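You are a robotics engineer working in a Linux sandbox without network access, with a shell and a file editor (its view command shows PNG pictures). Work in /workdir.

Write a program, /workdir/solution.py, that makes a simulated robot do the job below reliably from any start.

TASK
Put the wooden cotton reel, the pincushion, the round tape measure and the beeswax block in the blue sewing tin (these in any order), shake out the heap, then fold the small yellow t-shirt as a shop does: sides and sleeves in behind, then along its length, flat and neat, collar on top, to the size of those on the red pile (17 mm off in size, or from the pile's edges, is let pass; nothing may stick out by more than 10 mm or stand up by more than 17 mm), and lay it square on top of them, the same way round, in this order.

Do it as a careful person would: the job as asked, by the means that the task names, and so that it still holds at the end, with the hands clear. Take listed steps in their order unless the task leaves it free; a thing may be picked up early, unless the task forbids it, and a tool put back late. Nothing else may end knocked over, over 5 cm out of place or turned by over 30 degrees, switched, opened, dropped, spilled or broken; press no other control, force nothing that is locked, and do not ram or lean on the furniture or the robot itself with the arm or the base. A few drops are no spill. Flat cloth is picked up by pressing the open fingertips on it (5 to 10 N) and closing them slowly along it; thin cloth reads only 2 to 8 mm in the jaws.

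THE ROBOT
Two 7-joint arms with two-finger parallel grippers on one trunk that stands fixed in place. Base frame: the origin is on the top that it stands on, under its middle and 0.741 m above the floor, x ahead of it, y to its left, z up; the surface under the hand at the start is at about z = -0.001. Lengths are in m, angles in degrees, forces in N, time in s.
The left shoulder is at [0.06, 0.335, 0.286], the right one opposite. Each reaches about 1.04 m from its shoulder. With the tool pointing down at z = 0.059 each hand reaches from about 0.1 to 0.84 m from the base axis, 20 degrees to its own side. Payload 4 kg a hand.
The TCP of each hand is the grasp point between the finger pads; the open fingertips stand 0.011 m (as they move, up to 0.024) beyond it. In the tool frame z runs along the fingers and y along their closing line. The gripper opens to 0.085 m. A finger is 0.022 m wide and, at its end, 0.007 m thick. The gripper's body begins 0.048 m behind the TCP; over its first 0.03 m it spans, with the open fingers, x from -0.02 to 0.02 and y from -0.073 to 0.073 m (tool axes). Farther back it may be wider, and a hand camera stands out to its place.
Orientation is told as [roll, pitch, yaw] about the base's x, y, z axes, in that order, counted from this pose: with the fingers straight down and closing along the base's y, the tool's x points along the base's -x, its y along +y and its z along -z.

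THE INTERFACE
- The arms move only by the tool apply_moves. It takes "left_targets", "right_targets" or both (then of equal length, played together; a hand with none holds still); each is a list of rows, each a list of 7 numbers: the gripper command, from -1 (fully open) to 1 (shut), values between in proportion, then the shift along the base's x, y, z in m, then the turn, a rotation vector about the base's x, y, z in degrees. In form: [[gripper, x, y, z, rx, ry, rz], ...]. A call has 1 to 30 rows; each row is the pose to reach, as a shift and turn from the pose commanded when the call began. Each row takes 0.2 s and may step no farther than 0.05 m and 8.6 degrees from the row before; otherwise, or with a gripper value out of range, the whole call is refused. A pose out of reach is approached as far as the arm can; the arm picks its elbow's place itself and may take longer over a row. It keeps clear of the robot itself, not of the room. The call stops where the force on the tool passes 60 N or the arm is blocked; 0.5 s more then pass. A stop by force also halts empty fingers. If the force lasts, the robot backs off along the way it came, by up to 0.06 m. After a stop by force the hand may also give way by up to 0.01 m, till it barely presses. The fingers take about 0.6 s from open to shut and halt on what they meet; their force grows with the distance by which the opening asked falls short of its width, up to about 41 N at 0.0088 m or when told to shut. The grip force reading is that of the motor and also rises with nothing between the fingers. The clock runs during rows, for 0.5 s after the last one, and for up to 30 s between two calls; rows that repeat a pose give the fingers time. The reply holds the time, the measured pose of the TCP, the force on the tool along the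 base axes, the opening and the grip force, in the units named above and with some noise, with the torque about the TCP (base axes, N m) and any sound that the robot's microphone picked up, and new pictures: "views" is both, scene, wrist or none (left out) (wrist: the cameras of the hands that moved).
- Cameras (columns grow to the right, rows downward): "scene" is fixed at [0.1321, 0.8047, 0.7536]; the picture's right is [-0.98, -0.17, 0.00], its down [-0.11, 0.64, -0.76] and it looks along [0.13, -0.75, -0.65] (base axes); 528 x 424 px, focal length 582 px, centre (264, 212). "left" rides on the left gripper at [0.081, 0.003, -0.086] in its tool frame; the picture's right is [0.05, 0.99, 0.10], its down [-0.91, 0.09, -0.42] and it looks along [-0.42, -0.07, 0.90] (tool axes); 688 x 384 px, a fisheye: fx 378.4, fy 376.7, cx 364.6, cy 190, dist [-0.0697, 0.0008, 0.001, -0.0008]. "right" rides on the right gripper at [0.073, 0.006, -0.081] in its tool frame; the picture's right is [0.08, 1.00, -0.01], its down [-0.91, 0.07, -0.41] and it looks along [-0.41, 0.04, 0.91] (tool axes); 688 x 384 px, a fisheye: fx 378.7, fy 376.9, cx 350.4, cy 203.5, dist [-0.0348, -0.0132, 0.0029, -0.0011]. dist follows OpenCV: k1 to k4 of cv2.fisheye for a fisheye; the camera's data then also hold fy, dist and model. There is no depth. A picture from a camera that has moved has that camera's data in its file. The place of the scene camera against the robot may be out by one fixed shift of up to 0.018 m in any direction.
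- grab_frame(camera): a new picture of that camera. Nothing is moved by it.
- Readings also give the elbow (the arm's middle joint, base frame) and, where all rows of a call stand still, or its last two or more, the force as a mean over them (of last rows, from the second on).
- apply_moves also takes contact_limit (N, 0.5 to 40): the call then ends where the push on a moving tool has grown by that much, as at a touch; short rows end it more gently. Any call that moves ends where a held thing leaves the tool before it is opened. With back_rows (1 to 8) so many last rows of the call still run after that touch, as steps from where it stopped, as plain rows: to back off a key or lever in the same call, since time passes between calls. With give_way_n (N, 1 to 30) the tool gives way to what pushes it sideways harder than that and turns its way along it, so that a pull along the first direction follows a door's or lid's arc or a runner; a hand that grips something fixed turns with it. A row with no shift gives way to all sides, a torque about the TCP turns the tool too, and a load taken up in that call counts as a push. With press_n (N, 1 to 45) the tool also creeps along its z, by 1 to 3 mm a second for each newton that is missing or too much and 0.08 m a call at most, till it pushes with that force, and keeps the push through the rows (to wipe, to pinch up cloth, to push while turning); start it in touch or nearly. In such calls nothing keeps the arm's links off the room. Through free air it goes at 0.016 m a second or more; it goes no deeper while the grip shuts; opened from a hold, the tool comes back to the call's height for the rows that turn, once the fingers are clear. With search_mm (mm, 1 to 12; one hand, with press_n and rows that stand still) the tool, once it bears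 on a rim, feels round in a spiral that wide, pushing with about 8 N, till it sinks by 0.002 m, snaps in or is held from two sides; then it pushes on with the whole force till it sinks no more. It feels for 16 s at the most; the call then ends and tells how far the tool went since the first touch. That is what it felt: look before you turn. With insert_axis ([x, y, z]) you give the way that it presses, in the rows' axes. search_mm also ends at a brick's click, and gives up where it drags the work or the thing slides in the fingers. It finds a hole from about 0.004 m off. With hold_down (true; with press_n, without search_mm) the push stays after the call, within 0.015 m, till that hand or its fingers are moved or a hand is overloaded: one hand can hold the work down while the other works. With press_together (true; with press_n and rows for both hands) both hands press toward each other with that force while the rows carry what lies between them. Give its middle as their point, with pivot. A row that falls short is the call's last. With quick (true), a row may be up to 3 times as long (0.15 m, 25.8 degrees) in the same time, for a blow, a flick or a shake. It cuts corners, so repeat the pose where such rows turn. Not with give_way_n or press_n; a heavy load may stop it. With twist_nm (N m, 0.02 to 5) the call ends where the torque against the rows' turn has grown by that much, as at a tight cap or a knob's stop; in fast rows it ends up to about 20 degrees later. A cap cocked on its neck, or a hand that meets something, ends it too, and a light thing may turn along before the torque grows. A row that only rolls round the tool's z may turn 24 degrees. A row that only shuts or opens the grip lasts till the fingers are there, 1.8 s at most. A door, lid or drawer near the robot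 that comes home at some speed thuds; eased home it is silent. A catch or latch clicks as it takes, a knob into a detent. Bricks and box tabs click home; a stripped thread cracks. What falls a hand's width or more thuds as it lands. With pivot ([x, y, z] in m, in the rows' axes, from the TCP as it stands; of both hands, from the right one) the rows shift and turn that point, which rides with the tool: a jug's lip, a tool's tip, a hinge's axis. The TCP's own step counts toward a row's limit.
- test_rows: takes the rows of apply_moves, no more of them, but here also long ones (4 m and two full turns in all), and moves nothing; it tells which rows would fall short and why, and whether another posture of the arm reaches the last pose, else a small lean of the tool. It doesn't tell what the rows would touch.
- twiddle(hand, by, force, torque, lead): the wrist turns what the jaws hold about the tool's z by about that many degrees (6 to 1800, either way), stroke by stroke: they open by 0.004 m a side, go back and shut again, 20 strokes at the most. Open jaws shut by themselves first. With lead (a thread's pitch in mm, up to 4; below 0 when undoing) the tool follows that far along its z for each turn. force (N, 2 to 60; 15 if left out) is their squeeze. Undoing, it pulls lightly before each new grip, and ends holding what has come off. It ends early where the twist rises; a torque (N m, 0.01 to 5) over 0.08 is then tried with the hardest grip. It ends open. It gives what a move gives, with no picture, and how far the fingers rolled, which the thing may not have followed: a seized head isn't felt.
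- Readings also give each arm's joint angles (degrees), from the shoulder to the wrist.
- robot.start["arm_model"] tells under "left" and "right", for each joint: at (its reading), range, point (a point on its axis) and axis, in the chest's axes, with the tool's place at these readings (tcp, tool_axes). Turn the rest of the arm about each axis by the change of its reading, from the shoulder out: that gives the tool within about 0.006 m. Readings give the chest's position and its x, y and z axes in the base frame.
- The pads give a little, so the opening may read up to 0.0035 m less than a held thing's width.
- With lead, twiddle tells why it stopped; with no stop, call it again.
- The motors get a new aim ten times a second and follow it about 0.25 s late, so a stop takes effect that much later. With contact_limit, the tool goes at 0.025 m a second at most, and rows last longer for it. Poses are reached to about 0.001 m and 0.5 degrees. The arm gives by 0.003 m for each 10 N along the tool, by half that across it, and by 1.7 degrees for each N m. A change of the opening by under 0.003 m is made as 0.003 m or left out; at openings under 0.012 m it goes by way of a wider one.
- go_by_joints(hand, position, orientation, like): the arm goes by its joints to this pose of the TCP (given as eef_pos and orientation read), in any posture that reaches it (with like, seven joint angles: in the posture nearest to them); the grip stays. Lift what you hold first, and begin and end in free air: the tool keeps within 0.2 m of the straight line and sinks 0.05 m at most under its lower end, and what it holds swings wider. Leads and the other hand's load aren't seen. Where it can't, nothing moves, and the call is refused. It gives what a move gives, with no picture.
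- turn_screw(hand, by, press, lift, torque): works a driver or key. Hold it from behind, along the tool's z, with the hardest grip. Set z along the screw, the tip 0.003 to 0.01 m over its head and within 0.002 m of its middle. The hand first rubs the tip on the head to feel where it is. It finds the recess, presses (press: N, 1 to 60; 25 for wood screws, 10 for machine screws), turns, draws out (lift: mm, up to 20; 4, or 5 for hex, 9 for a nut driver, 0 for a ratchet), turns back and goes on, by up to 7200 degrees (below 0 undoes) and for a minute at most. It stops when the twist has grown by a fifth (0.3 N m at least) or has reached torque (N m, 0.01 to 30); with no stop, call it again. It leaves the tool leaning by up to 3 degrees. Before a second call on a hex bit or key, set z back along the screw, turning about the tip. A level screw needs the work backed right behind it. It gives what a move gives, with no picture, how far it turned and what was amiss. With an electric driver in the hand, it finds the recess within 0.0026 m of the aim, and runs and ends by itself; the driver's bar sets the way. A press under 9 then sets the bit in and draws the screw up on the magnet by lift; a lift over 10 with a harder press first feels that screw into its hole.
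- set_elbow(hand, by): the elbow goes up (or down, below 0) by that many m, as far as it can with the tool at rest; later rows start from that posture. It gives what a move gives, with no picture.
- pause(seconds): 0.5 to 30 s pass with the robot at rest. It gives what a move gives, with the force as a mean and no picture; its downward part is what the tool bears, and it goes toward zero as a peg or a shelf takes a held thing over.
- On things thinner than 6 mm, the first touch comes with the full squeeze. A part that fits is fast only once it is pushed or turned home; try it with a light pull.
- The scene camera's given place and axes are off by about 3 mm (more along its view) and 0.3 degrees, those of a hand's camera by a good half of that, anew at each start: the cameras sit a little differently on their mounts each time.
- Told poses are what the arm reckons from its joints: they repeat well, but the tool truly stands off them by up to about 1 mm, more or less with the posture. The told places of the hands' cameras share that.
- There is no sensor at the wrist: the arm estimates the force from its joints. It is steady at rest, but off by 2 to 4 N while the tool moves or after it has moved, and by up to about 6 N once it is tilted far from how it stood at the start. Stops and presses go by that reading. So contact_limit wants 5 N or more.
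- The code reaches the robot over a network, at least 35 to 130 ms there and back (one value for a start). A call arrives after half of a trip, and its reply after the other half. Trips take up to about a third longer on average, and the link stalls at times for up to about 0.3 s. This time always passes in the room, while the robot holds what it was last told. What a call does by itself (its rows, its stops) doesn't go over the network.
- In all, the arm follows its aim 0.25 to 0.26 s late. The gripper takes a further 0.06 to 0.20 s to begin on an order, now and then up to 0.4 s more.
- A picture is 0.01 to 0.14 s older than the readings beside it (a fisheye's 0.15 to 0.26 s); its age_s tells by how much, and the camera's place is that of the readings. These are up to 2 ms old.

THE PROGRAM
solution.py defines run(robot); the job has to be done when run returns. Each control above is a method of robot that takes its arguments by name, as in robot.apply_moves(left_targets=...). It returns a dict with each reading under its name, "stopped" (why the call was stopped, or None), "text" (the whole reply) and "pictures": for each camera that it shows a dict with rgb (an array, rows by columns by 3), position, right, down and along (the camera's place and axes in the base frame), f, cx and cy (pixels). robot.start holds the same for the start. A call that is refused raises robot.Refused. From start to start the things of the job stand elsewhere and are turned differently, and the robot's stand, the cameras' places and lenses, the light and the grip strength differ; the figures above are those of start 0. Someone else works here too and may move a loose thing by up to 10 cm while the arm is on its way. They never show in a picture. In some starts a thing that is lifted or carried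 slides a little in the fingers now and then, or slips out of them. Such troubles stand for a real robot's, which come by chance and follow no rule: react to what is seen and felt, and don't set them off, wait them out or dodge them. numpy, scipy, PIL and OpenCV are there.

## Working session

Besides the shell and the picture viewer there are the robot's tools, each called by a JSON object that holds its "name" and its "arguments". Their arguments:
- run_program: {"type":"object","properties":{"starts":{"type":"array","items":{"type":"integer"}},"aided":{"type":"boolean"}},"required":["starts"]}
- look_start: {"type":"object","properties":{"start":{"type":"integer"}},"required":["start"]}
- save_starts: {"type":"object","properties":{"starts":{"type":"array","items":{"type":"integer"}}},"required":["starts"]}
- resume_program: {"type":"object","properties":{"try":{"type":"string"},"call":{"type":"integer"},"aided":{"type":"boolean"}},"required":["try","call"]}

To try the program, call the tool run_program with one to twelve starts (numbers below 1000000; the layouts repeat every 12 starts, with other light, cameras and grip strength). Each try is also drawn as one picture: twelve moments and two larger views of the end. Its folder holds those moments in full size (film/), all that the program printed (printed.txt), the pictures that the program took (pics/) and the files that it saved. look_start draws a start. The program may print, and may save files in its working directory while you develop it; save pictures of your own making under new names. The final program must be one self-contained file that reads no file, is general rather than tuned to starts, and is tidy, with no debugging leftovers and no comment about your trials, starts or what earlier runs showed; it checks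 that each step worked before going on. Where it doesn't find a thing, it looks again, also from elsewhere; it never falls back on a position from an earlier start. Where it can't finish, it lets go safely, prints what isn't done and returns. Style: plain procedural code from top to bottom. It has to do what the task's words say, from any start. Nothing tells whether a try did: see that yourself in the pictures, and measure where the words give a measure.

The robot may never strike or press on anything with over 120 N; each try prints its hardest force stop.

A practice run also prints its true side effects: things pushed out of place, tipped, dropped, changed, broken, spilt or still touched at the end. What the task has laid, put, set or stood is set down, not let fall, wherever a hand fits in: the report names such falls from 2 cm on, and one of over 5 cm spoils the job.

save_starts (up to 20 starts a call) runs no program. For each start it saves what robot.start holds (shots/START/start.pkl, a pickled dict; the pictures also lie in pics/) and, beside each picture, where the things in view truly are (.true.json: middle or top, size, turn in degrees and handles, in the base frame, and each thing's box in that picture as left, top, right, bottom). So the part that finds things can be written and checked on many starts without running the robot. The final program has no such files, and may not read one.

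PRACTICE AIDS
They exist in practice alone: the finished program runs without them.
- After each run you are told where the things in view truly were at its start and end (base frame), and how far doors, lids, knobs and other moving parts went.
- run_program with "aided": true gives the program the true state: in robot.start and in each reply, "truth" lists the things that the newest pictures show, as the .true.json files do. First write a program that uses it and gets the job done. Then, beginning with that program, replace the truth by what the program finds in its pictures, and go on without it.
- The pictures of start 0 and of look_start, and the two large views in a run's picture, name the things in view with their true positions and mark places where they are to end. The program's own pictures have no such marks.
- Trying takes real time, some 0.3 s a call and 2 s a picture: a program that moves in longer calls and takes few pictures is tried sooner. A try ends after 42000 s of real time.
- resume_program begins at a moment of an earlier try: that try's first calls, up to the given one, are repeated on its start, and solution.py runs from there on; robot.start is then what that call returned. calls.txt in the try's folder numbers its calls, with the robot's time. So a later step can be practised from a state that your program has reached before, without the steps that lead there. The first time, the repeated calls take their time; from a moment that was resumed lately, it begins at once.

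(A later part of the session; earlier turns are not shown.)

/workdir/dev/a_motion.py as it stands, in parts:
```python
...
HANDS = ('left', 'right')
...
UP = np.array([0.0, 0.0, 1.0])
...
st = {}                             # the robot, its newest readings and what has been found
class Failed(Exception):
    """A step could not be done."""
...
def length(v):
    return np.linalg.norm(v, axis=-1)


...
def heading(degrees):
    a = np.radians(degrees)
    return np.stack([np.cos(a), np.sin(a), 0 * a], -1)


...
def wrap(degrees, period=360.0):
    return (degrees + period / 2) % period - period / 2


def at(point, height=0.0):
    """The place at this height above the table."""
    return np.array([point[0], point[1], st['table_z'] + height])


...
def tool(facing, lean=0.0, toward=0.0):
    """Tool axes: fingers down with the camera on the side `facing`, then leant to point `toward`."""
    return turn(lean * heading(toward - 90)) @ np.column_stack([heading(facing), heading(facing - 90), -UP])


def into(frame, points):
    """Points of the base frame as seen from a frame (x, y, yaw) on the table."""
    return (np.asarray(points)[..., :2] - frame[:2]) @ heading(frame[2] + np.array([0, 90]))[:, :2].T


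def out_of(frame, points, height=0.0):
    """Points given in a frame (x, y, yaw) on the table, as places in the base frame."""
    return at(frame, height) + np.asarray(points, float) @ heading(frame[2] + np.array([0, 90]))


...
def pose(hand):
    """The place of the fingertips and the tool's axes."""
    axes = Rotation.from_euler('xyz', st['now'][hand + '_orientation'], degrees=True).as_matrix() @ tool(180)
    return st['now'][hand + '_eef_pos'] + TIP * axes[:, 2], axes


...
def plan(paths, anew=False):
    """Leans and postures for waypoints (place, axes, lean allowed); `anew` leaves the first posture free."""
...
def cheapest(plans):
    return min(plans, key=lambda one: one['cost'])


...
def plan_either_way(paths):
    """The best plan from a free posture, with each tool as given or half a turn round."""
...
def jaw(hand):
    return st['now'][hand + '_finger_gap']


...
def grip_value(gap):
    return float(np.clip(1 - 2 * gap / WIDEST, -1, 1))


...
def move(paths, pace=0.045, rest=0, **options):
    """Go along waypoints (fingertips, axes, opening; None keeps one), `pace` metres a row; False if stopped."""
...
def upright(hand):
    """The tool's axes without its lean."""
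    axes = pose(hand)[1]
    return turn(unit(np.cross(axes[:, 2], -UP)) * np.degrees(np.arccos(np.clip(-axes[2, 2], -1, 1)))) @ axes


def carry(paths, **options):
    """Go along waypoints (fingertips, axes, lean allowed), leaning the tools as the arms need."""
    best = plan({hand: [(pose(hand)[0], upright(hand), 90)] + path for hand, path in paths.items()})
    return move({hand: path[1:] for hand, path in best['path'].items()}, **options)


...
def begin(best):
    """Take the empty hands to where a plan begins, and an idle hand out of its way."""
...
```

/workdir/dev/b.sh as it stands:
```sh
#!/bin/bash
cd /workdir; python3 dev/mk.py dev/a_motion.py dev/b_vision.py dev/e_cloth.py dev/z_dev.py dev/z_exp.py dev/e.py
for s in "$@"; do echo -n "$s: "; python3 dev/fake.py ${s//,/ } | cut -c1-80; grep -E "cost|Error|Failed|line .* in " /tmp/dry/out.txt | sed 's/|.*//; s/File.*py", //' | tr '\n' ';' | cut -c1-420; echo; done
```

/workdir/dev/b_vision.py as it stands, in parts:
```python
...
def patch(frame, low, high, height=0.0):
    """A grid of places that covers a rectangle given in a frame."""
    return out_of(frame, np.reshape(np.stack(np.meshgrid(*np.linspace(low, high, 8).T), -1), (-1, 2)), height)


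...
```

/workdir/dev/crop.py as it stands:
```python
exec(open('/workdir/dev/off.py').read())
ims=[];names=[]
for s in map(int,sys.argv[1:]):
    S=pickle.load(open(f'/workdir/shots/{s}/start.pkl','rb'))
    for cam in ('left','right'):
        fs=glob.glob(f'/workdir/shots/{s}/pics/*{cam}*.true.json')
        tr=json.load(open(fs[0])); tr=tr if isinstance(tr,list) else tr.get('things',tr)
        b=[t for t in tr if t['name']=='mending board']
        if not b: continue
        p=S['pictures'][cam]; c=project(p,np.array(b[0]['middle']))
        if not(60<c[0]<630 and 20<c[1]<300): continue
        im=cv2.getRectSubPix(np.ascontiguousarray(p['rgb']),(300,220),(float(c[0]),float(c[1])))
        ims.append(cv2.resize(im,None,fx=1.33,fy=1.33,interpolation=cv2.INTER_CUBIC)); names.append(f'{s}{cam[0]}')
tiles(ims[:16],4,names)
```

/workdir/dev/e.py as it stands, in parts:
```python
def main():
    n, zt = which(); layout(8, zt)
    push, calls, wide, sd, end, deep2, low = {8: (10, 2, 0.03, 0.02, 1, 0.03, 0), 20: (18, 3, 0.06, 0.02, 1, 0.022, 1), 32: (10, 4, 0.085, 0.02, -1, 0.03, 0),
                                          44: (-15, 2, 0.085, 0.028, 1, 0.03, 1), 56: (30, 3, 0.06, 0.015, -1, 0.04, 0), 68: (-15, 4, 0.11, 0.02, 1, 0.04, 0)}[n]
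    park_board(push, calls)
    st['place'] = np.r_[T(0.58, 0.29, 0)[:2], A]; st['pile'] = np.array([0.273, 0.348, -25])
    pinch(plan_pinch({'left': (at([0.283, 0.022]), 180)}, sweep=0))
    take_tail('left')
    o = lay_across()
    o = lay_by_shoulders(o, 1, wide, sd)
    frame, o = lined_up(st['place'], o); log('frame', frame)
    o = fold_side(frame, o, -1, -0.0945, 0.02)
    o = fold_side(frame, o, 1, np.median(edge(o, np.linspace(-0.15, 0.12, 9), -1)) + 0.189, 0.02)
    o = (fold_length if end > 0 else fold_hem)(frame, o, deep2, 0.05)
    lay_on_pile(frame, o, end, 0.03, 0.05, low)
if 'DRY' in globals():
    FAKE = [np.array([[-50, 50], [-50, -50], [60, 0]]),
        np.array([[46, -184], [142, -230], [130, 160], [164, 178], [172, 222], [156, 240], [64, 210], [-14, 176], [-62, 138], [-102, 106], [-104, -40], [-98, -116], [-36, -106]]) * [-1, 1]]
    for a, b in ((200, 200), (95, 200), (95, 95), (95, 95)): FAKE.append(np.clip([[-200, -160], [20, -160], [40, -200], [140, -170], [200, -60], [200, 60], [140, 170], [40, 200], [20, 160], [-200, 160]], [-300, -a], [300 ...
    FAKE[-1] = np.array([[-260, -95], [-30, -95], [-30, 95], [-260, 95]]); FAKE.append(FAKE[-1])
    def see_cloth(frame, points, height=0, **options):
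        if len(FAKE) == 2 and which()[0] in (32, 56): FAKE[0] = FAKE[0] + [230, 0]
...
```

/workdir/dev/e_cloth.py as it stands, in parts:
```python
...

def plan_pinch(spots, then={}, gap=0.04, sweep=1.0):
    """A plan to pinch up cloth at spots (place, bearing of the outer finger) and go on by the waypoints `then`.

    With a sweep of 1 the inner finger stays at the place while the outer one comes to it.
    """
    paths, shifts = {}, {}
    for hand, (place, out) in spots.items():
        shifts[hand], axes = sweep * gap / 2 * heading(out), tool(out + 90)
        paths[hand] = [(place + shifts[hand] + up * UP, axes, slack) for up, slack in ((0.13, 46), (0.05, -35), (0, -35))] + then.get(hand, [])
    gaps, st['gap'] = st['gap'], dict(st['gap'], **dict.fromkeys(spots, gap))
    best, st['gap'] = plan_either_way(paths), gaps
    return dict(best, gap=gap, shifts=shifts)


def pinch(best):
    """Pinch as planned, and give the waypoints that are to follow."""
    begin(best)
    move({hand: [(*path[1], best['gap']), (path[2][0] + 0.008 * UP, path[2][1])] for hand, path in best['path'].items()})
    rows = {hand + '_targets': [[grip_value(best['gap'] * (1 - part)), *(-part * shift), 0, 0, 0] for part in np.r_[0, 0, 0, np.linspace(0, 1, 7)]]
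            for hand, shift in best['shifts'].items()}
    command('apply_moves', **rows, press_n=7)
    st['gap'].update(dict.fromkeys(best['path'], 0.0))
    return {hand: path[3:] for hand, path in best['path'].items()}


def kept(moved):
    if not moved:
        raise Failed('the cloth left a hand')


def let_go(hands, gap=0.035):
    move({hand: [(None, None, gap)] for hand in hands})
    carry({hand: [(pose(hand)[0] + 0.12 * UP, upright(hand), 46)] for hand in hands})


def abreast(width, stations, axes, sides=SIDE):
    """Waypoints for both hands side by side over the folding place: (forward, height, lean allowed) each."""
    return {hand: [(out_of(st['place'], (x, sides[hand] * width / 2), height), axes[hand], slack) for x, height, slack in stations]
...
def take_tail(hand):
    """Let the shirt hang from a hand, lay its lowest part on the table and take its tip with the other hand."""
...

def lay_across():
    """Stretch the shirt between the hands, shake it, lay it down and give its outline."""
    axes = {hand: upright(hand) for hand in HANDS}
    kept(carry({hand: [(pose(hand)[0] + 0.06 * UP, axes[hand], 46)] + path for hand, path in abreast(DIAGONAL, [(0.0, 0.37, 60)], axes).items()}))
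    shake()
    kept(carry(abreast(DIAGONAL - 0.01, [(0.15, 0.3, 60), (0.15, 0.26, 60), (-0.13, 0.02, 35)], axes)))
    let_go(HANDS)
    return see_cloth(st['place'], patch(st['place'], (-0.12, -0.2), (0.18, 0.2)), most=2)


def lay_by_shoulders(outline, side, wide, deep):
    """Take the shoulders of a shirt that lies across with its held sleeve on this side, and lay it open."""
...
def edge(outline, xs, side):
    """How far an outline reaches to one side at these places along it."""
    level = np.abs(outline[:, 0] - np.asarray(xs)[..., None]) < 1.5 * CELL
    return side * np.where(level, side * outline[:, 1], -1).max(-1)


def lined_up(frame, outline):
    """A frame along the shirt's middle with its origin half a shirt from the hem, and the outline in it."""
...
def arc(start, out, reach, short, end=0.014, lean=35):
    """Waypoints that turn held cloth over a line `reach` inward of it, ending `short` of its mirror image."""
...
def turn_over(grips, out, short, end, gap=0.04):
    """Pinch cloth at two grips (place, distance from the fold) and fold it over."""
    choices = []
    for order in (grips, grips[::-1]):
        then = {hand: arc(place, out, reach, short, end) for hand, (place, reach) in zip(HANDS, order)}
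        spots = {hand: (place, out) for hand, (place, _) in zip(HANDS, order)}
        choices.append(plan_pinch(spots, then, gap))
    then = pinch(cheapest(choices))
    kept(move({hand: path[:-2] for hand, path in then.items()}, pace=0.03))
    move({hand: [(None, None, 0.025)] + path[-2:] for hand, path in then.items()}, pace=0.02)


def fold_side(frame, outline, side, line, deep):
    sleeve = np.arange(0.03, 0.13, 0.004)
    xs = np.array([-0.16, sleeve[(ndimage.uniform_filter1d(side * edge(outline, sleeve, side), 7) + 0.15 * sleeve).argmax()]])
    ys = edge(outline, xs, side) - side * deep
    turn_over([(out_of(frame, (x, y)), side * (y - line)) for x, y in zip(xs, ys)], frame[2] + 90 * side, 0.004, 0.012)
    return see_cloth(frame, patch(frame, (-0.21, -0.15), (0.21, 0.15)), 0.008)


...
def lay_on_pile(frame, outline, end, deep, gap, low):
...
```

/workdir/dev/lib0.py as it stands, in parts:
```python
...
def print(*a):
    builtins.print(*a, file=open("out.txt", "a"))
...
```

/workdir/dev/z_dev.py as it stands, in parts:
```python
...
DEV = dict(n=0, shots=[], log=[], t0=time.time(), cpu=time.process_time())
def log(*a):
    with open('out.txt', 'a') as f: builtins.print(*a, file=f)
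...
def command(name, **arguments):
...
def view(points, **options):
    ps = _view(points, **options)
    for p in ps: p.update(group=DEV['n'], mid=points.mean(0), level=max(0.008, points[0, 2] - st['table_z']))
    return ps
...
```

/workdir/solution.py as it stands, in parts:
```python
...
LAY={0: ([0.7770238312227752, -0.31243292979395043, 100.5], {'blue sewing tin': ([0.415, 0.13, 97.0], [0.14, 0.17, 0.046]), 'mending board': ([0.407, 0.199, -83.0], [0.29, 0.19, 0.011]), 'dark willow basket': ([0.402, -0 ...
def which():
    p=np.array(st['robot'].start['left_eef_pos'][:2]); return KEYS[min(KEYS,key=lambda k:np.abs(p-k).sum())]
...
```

View /workdir/pics/a.png

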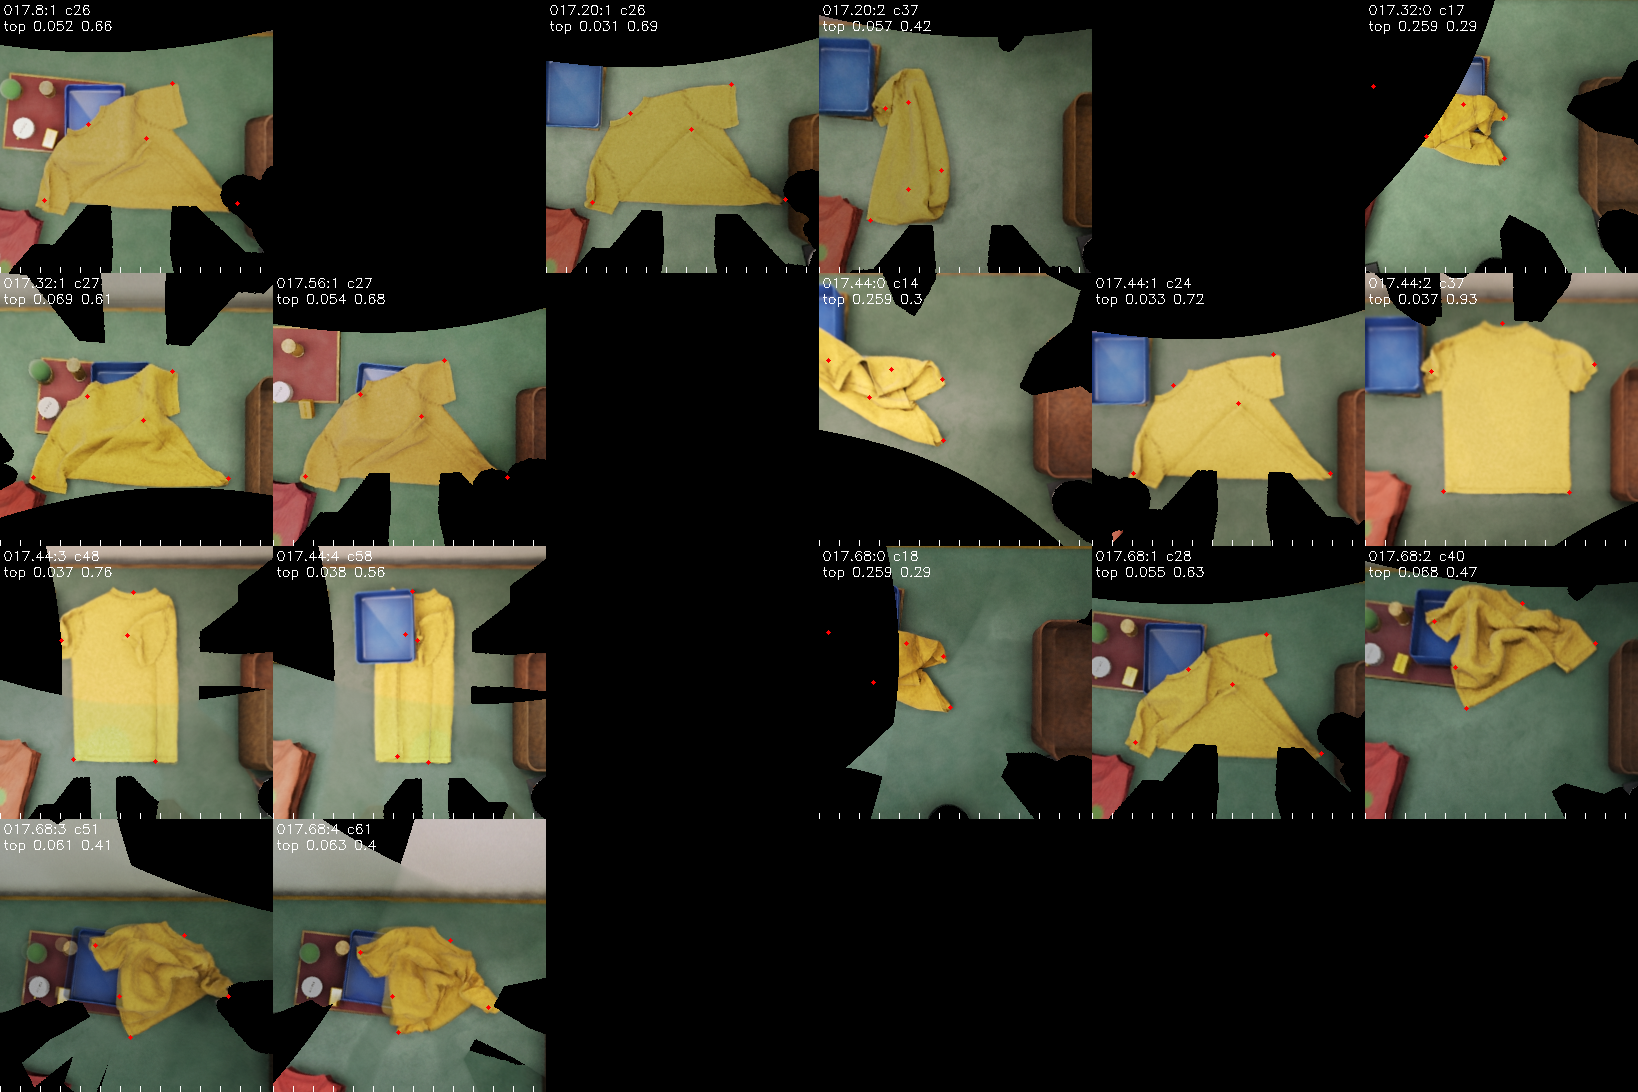

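```bash
cd /workdir && sed -i "s/\['middle'\]/['centre']/" dev/crop.py && python3 dev/crop.py 0 1 2 3 4 5 6 7 8 9 10 11 12 16 19 20 24 28 && python3 -c "
from PIL import Image; print(Image.open('/workdir/pics/a.png').size)"; cat dev/fake.py
```

```text
(1596, 1172)
"""kinematic dry run: fake.py start [run folder with shots.pkl for the truth]"""
import sys,pickle,os,json,numpy as np
from scipy.spatial.transform import Rotation
G={'DRY':True}
exec(compile(open('/workdir/solution.py').read(),'/workdir/solution.py','exec'),G)
class Robot:
    class Refused(Exception): pass
    def __init__(s,n,reading=None,truth=None):
        s.start=pickle.load(open(f'/workdir/shots/{n}/start.pkl','rb'))
        if reading: s.start.update(reading)
        s.r=dict(s.start); s.truth=truth or json.load(open(f'/workdir/shots/{n}/pics/000_scene.true.json'))['things']
    def out(s,h,q,dt=0):
        p,R,_,_=G['kinematics'](h,q); p=p-G['TIP']*R[:,2]; s.r=dict(s.r); s.r.update({h+'_eef_pos':p.round(4).tolist(),h+'_orientation':Rotation.from_matrix(R@G['tool'](180).T).as_euler('xyz',degrees=True).tolist(),h+'_joint angles':list(q),'text':'','t':round(s.r['t']+dt,1)}); return s.r
    def go_by_joints(s,hand,position,orientation,like): return s.out(hand,np.array(like),4)
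    def apply_moves(s,**kw):
        for h in G['HANDS']:
            if h+'_targets' in kw:
                q=np.array(s.r[h+'_joint angles']); p,R,_,_=G['kinematics'](h,q); p=p-G['TIP']*R[:,2]; n=len(kw[h+'_targets']); assert n<=30
                last=np.zeros(7); k=3 if kw.get('quick') else 1
                for row in kw[h+'_targets']:
                    assert np.linalg.norm(np.array(row[1:4])-last[1:4])<=0.05*k; last=np.array(row)
                    A=Rotation.from_rotvec(row[4:],degrees=True).as_matrix()@R; q=G['settle'](h,q,p+row[1:4]+G['TIP']*A[:,2],A)[0]
                s.out(h,q); s.r[h+'_finger_gap']=round(max(0.003,(1-row[0])/2*0.085),4)
        s.r['t']=round(s.r['t']+0.2*n+0.7,1)
        return s.r
    def pause(s,seconds): return s.r
    def grab_frame(s,camera): return dict(pictures=s.start['pictures'],truth=s.truth)
if __name__=='__main__':
    reading=truth=None
    if len(sys.argv)>2:
        sh=pickle.load(open(f'/workdir/runs/{sys.argv[2]}/shots.pkl','rb'))[int(sys.argv[3])]; reading,truth=sh['reading'],sh['truth']
    os.makedirs('/tmp/dry',exist_ok=True); os.chdir('/tmp/dry'); open('out.txt','w').close()
    G['DRY']=True
    G['run'](Robot(int(sys.argv[1]),reading,truth)); print(open('out.txt').read().splitlines()[-2][:150])
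```

View /workdir/pics/a.png

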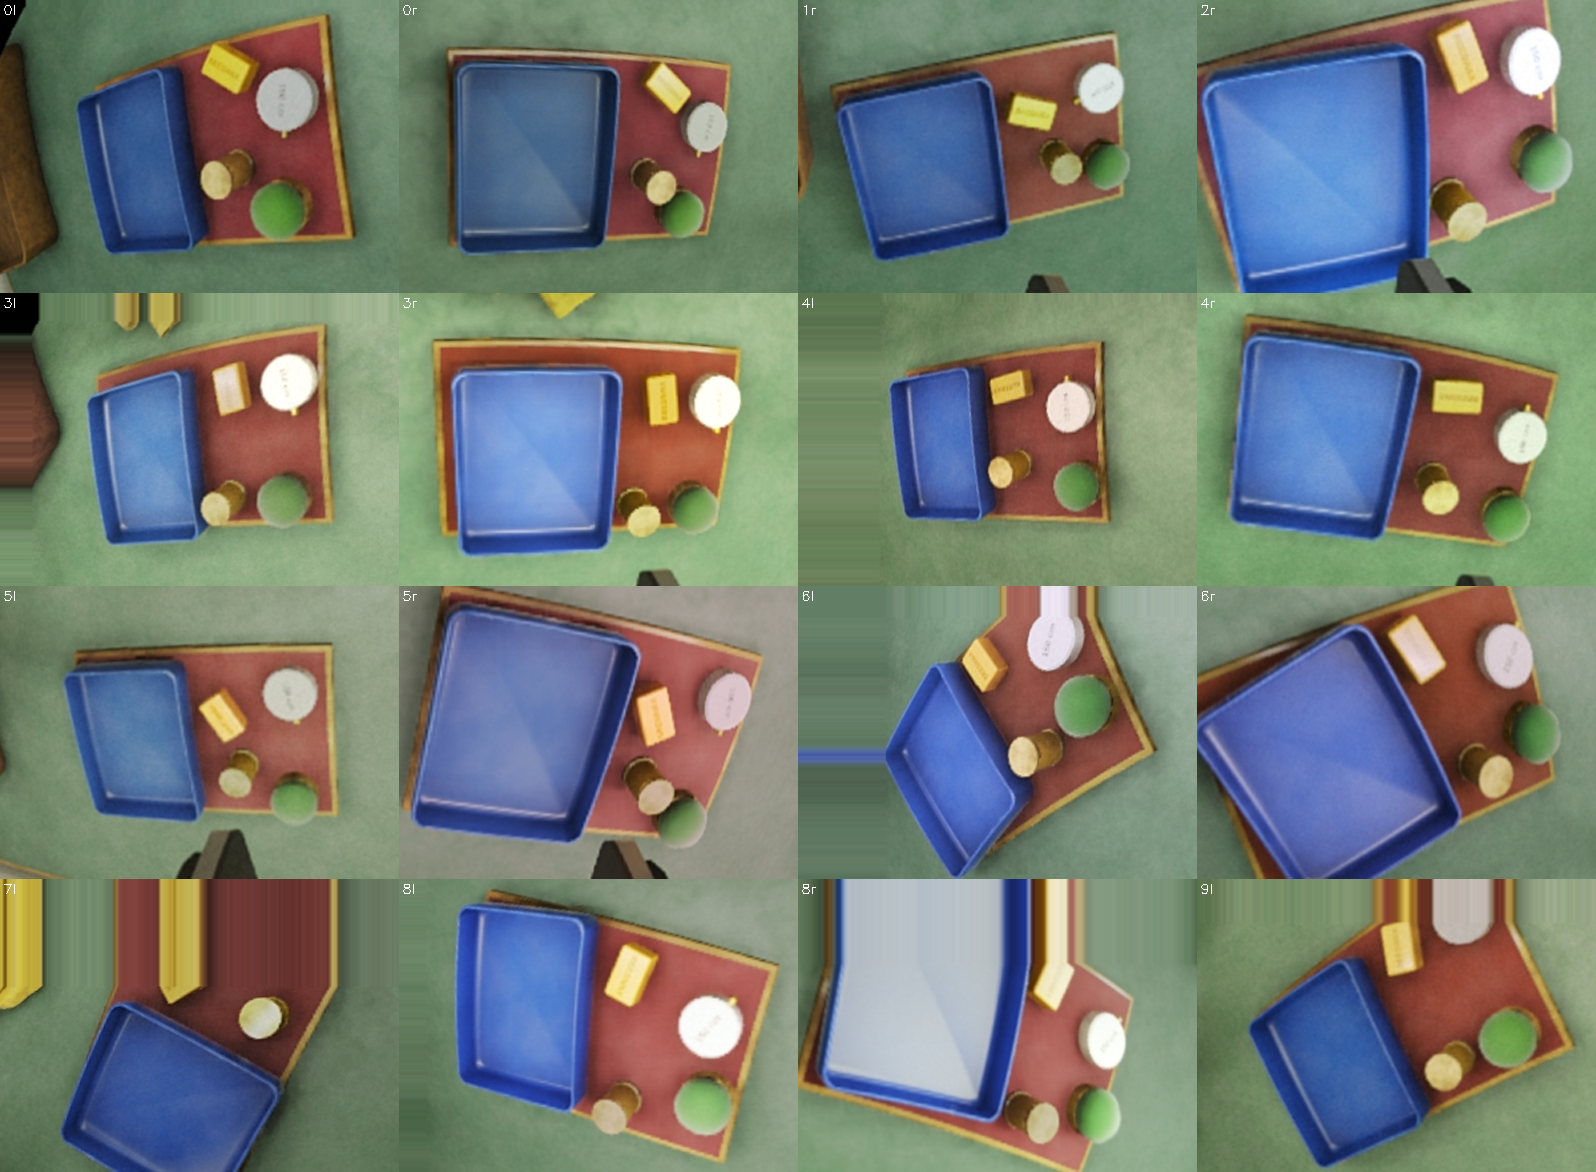

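```bash
cd /workdir && cat > dev/d_things.py <<'E'


# ---------------------------------------------------------------- the tin and the small things

SLOTS = {'pincushion': (-0.031, 0.031), 'tape measure': (-0.03, -0.031), 'reel': (0.037, 0.033), 'beeswax': (0.037, -0.03)}


def finger_room(name, closing, gap):
    """How near the open fingers come to the tin and to the other things."""
    fingers = out_of(np.r_[st['things'][name][:2], closing], [(x * (gap / 2 + 0.006), y) for x in (-1, 1) for y in (-0.007, 0.007)])
    gaps = [beside(st['tin'], TIN, fingers) - 0.003]
    gaps += [length(fingers[:, :2] - frame[:2]) - SIZES[other][0] / 2 for other, frame in st['things'].items() if other != name]
    return np.min(gaps) - 0.007


def lift_and_lower(start, end, closings, lift):
    """Waypoints from above one place, down to it and over to another, with the closing line's bearing at each."""
    first, second = (tool(closing + 90) for closing in closings)
    top = max(start[2], end[2]) + lift
    return [(start + 0.14 * UP, first, 25), (start + 0.06 * UP, first, 0), (start, first, 0), (np.r_[start[:2], top], first, 0),
            (np.r_[end[:2], top], second, 0), (end, second, 0)]


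def take_over(best, gap, least):
    """Grip, carry and set down as planned; False if the jaws held less than `least` on the way."""
    begin(best)
    (hand, path), = best['path'].items()
    done = move({hand: [(*path[1], gap)]}) and move({hand: [path[2]]}, contact_limit=10)
    if done:
        move({hand: [(None, None, 0.0)]})
        done = jaw(hand) > least and move({hand: path[3:-1]}, pace=0.02) and jaw(hand) > least
    if done:
        move({hand: path[-1:]}, contact_limit=8)
    move({hand: [(None, None, gap)]})
    carry({hand: [(pose(hand)[0] + up * UP, upright(hand), slack) for up, slack in ((0.06, 0), (0.14, 25))]})
    return done


def put_in_tin(name):
    frame, (long, wide, high) = st['things'][name], SIZES[name]
    gap = wide + 0.014
    closings = frame[2] + np.array([90]) if long > wide else np.arange(0, 180, 10)
    closing = max(closings, key=lambda c: min(finger_room(name, c, gap), 0.015) - abs(wrap(c - st['tin'][2], 180)) / 20000)
    above = 0.002 if high < 0.03 else 0.006
    path = lift_and_lower(at(frame, level(frame) + above), out_of(st['tin'], SLOTS[name], level(st['tin']) + TIN_FLOOR + above),
                          (closing, closing + wrap(st['tin'][2] - closing, 180)), 0.048)
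    take_over(cheapest([plan_either_way({hand: path}) for hand in HANDS]), gap, 0.01)


def move_tin(goal):
    choices = []
    for end in (1, -1):
        start, finish = (out_of(frame, (end * (TIN[0] / 2 + 0.001), 0), level(frame) + 0.011) for frame in (st['tin'], goal))
        path = lift_and_lower(start, finish, (st['tin'][2], goal[2]), 0.018)
        choices += [plan_either_way({hand: path}) for hand in HANDS]
    take_over(cheapest(choices), 0.02, -1)
E
cat > dev/c_room.py <<'E'


# ---------------------------------------------------------------- finding things

BOARD = (0.29, 0.19, 0.011)         # sizes: length, width, height
TIN, TIN_FLOOR = (0.17, 0.14, 0.035), 0.004
SIZES = {'pincushion': (0.048, 0.048, 0.04), 'tape measure': (0.05, 0.05, 0.018),
         'reel': (0.032, 0.032, 0.042), 'beeswax': (0.045, 0.028, 0.02)}


def beside(frame, size, points):
    """How far points lie outside a rectangle; below zero inside it."""
    out = np.abs(into(frame, points)) - np.array(size[:2]) / 2
    return length(np.maximum(out, 0)) + np.minimum(out.max(-1), 0)


def level(point):
    """The height of the surface at a place: the board's top or the table's."""
    return BOARD[2] * float(np.min(beside(st['board'], BOARD, point)) < 0)
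E
python3 - <<'E'
import re
s=open('dev/e_cloth.py').read()
a=s.index('def plan_pinch'); b=s.index('def kept')
s=s[:a]+'''def plan_pinch(spots, then={}, gap=0.04, sweep=1.0):
    """A plan to pinch up cloth at spots (place, bearing of the outer finger) and go on by the waypoints `then`.

    With a sweep of 1 the inner finger stays at the place while the outer one comes to it.
    """
    paths, shifts = {}, {}
    for hand, (place, out) in spots.items():
        shifts[hand], axes = sweep * gap / 2 * heading(out), tool(out + 90)
        middle = place + shifts[hand]
        middle[2] += level(patch(np.r_[middle[:2], out], (-gap / 2 - 0.008, -0.012), (gap / 2 + 0.008, 0.012)))
        paths[hand] = [(middle + up * UP, axes, slack) for up, slack in ((0.13, 46), (0.05, -35), (0, -35))] + then.get(hand, [])
    gaps, st['gap'] = st['gap'], dict(st['gap'], **dict.fromkeys(spots, gap))
    best, st['gap'] = plan_either_way(paths), gaps
    return dict(best, gap=gap, shifts=shifts)


def pinch(best):
    """Pinch as planned, a little farther in where the jaws stay empty, and give the waypoints that are to follow."""
    begin(best)
    empty = best['path']
    for deeper in (0, 0.4, 0.8):
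        inward = {hand: -deeper * best['shifts'][hand] for hand in empty}
        move({hand: [(path[1][0] + inward[hand], path[1][1], best['gap']), (path[2][0] + inward[hand] + 0.008 * UP, path[2][1])]
              for hand, path in empty.items()})
        parts = np.r_[0, 0, 0, np.linspace(0, 1, 7)]
        rows = {hand + '_targets': [[grip_value(best['gap'] * (1 - part)), *(-part * best['shifts'][hand]), 0, 0, 0] for part in parts]
                for hand in empty}
        command('apply_moves', **rows, press_n=8)
        st['gap'].update(dict.fromkeys(empty, 0.0))
        empty = {hand: path for hand, path in empty.items() if jaw(hand) < 0.0008}
        if not empty:
            return {hand: path[3:] for hand, path in best['path'].items()}
        move({hand: [(pose(hand)[0] + 0.012 * UP,), (None, None, 0.025)] for hand in empty})
    raise Failed('the fingers find no cloth')


'''+s[b:]
s=s.replace("def lay_across():","def lay_across(end=-0.13):").replace("(0.15, 0.3, 60), (0.15, 0.26, 60), (-0.13, 0.02, 35)","(end + 0.28, 0.31, 60), (end + 0.28, 0.27, 60), (end, 0.02, 35)")
s=s.replace("(-0.12, -0.2), (0.18, 0.2)), most=2)","(end + 0.01, -0.2), (end + 0.31, 0.2)), 0.008, most=2)")
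s=s.replace("then = {hand: arc(place, out, reach, short, end) for","then = {hand: arc(place, out, reach, short, end + level(patch(np.r_[place[:2], out], (-2 * reach - 0.03, -0.02), (-2 * reach + 0.03, 0.02)))) for")
open('dev/e_cloth.py','w').write(s)
E
cat > dev/z_exp.py <<'E'
def layout(i, zt):
    global A
    st.update(table=np.array(LAY[i][0]), table_z=zt); A = st['table'][2] - 90
    st['boxes'] = {k: (np.array(f), s) for k, (f, s) in LAY[i][1].items() if k not in ('mending board', 'blue sewing tin')}
    st['board'] = np.array(LAY[i][1]['mending board'][0]); st['tin'] = np.array(LAY[i][1]['blue sewing tin'][0]) + [0, 0, 90]
def T(u, v, h=0): return out_of(st['table'], (u, v), h)
def go(hand, p, axes, slack=0):
    begin(plan({hand: [(p, axes, slack)]}, True))
def own(i):
    s = DEV['shirt']; return np.array((s['own_corners'] + [s['neck']])[i])
def true_things(frame=None):
    st.setdefault('things', {})
    for p in view(patch(st['board'], (-0.15, -0.1), (0.15, 0.1), 0.02) if frame is None else patch(frame, (-0.1, -0.1), (0.1, 0.1), 0.02), heights=(0.33, 0.42), most=1):
        for t in p['truth']:
            for name in SIZES:
                if name in t['name']: st['things'][name] = np.r_[t['centre'][:2], t['yaw']]
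            if t['name'] == 'blue sewing tin': st['tin'] = np.r_[t['centre'][:2], t['yaw'] + 90]
            if t['name'] == 'mending board': st['board'] = np.r_[t['centre'][:2], t['yaw']]
E
python3 - <<'E'
s=open('/workdir/dev/e.py').read()
s='''def main():
    n, zt = which(); layout(8, zt)
    back, wide, end, deep2, low, deep3 = {8: (-0.11, 0.085, 1, 0.03, 0, 0.03), 20: (-0.17, 0.085, 1, 0.025, 1, 0.03), 32: (-0.11, 0.085, -1, 0.03, 0, 0.03), 44: (-0.11, 0.085, 1, 0.03, 1, 0.045),
        56: (-0.17, 0.085, -1, 0.04, 0, 0.045), 68: (-0.11, 0.10, 1, 0.04, 0, 0.045), 80: (-0.17, 0.10, 1, 0.03, 0, 0.022), 92: (-0.11, 0.07, 1, 0.03, 1, 0.022)}[n]
    for name in SIZES:
        true_things(); put_in_tin(name)
    true_things(); home = st['tin']
    park = np.r_[T(0.98, 0.13)[:2], home[2] + wrap(A - home[2], 180)]
    move_tin(park); true_things(park); log('tin', st['tin'], park)
    st['boxes']['tin'] = (st['tin'], (0.17, 0.14, 0.046))
    st['place'] = np.r_[T(into(st['table'], st['board'])[0], 0.29)[:2], A]; st['pile'] = np.array([0.273, 0.348, -25])
    pinch(plan_pinch({'left': (at([0.283, 0.022]), 180)}, sweep=0))
    take_tail('left')
    o = lay_across(back)
    o = lay_by_shoulders(o, 1, wide, 0.028)
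    frame, o = lined_up(st['place'], o); log('frame', frame)
    o = fold_side(frame, o, -1, -0.0945, 0.024)
    o = fold_side(frame, o, 1, np.median(edge(o, np.linspace(-0.15, 0.12, 9), -1)) + 0.189, 0.024)
    o = (fold_length if end > 0 else fold_hem)(frame, o, deep2, 0.05)
    lay_on_pile(frame, o, end, deep3, deep3 + 0.02, low)
'''+s[s.index("if 'DRY'"):]
open('/workdir/dev/e.py','w').write(s)
E
sed -i 's#dev/e_cloth.py#dev/c_room.py dev/d_things.py dev/e_cloth.py#' dev/b.sh; sed -i "s/    move_tin(park); true_things(park); log('tin', st\['tin'\], park)/    move_tin(park); true_things(park); log('tin', st['tin'], park); st['tin'] = park/" dev/e.py; dev/b.sh 8 20 32 44 56 68 80 92
```

```text
8: views 2

20: views 2

32: views 2

44: views 2

56: views 2

68: views 2

80: views 2

92: views 1
```

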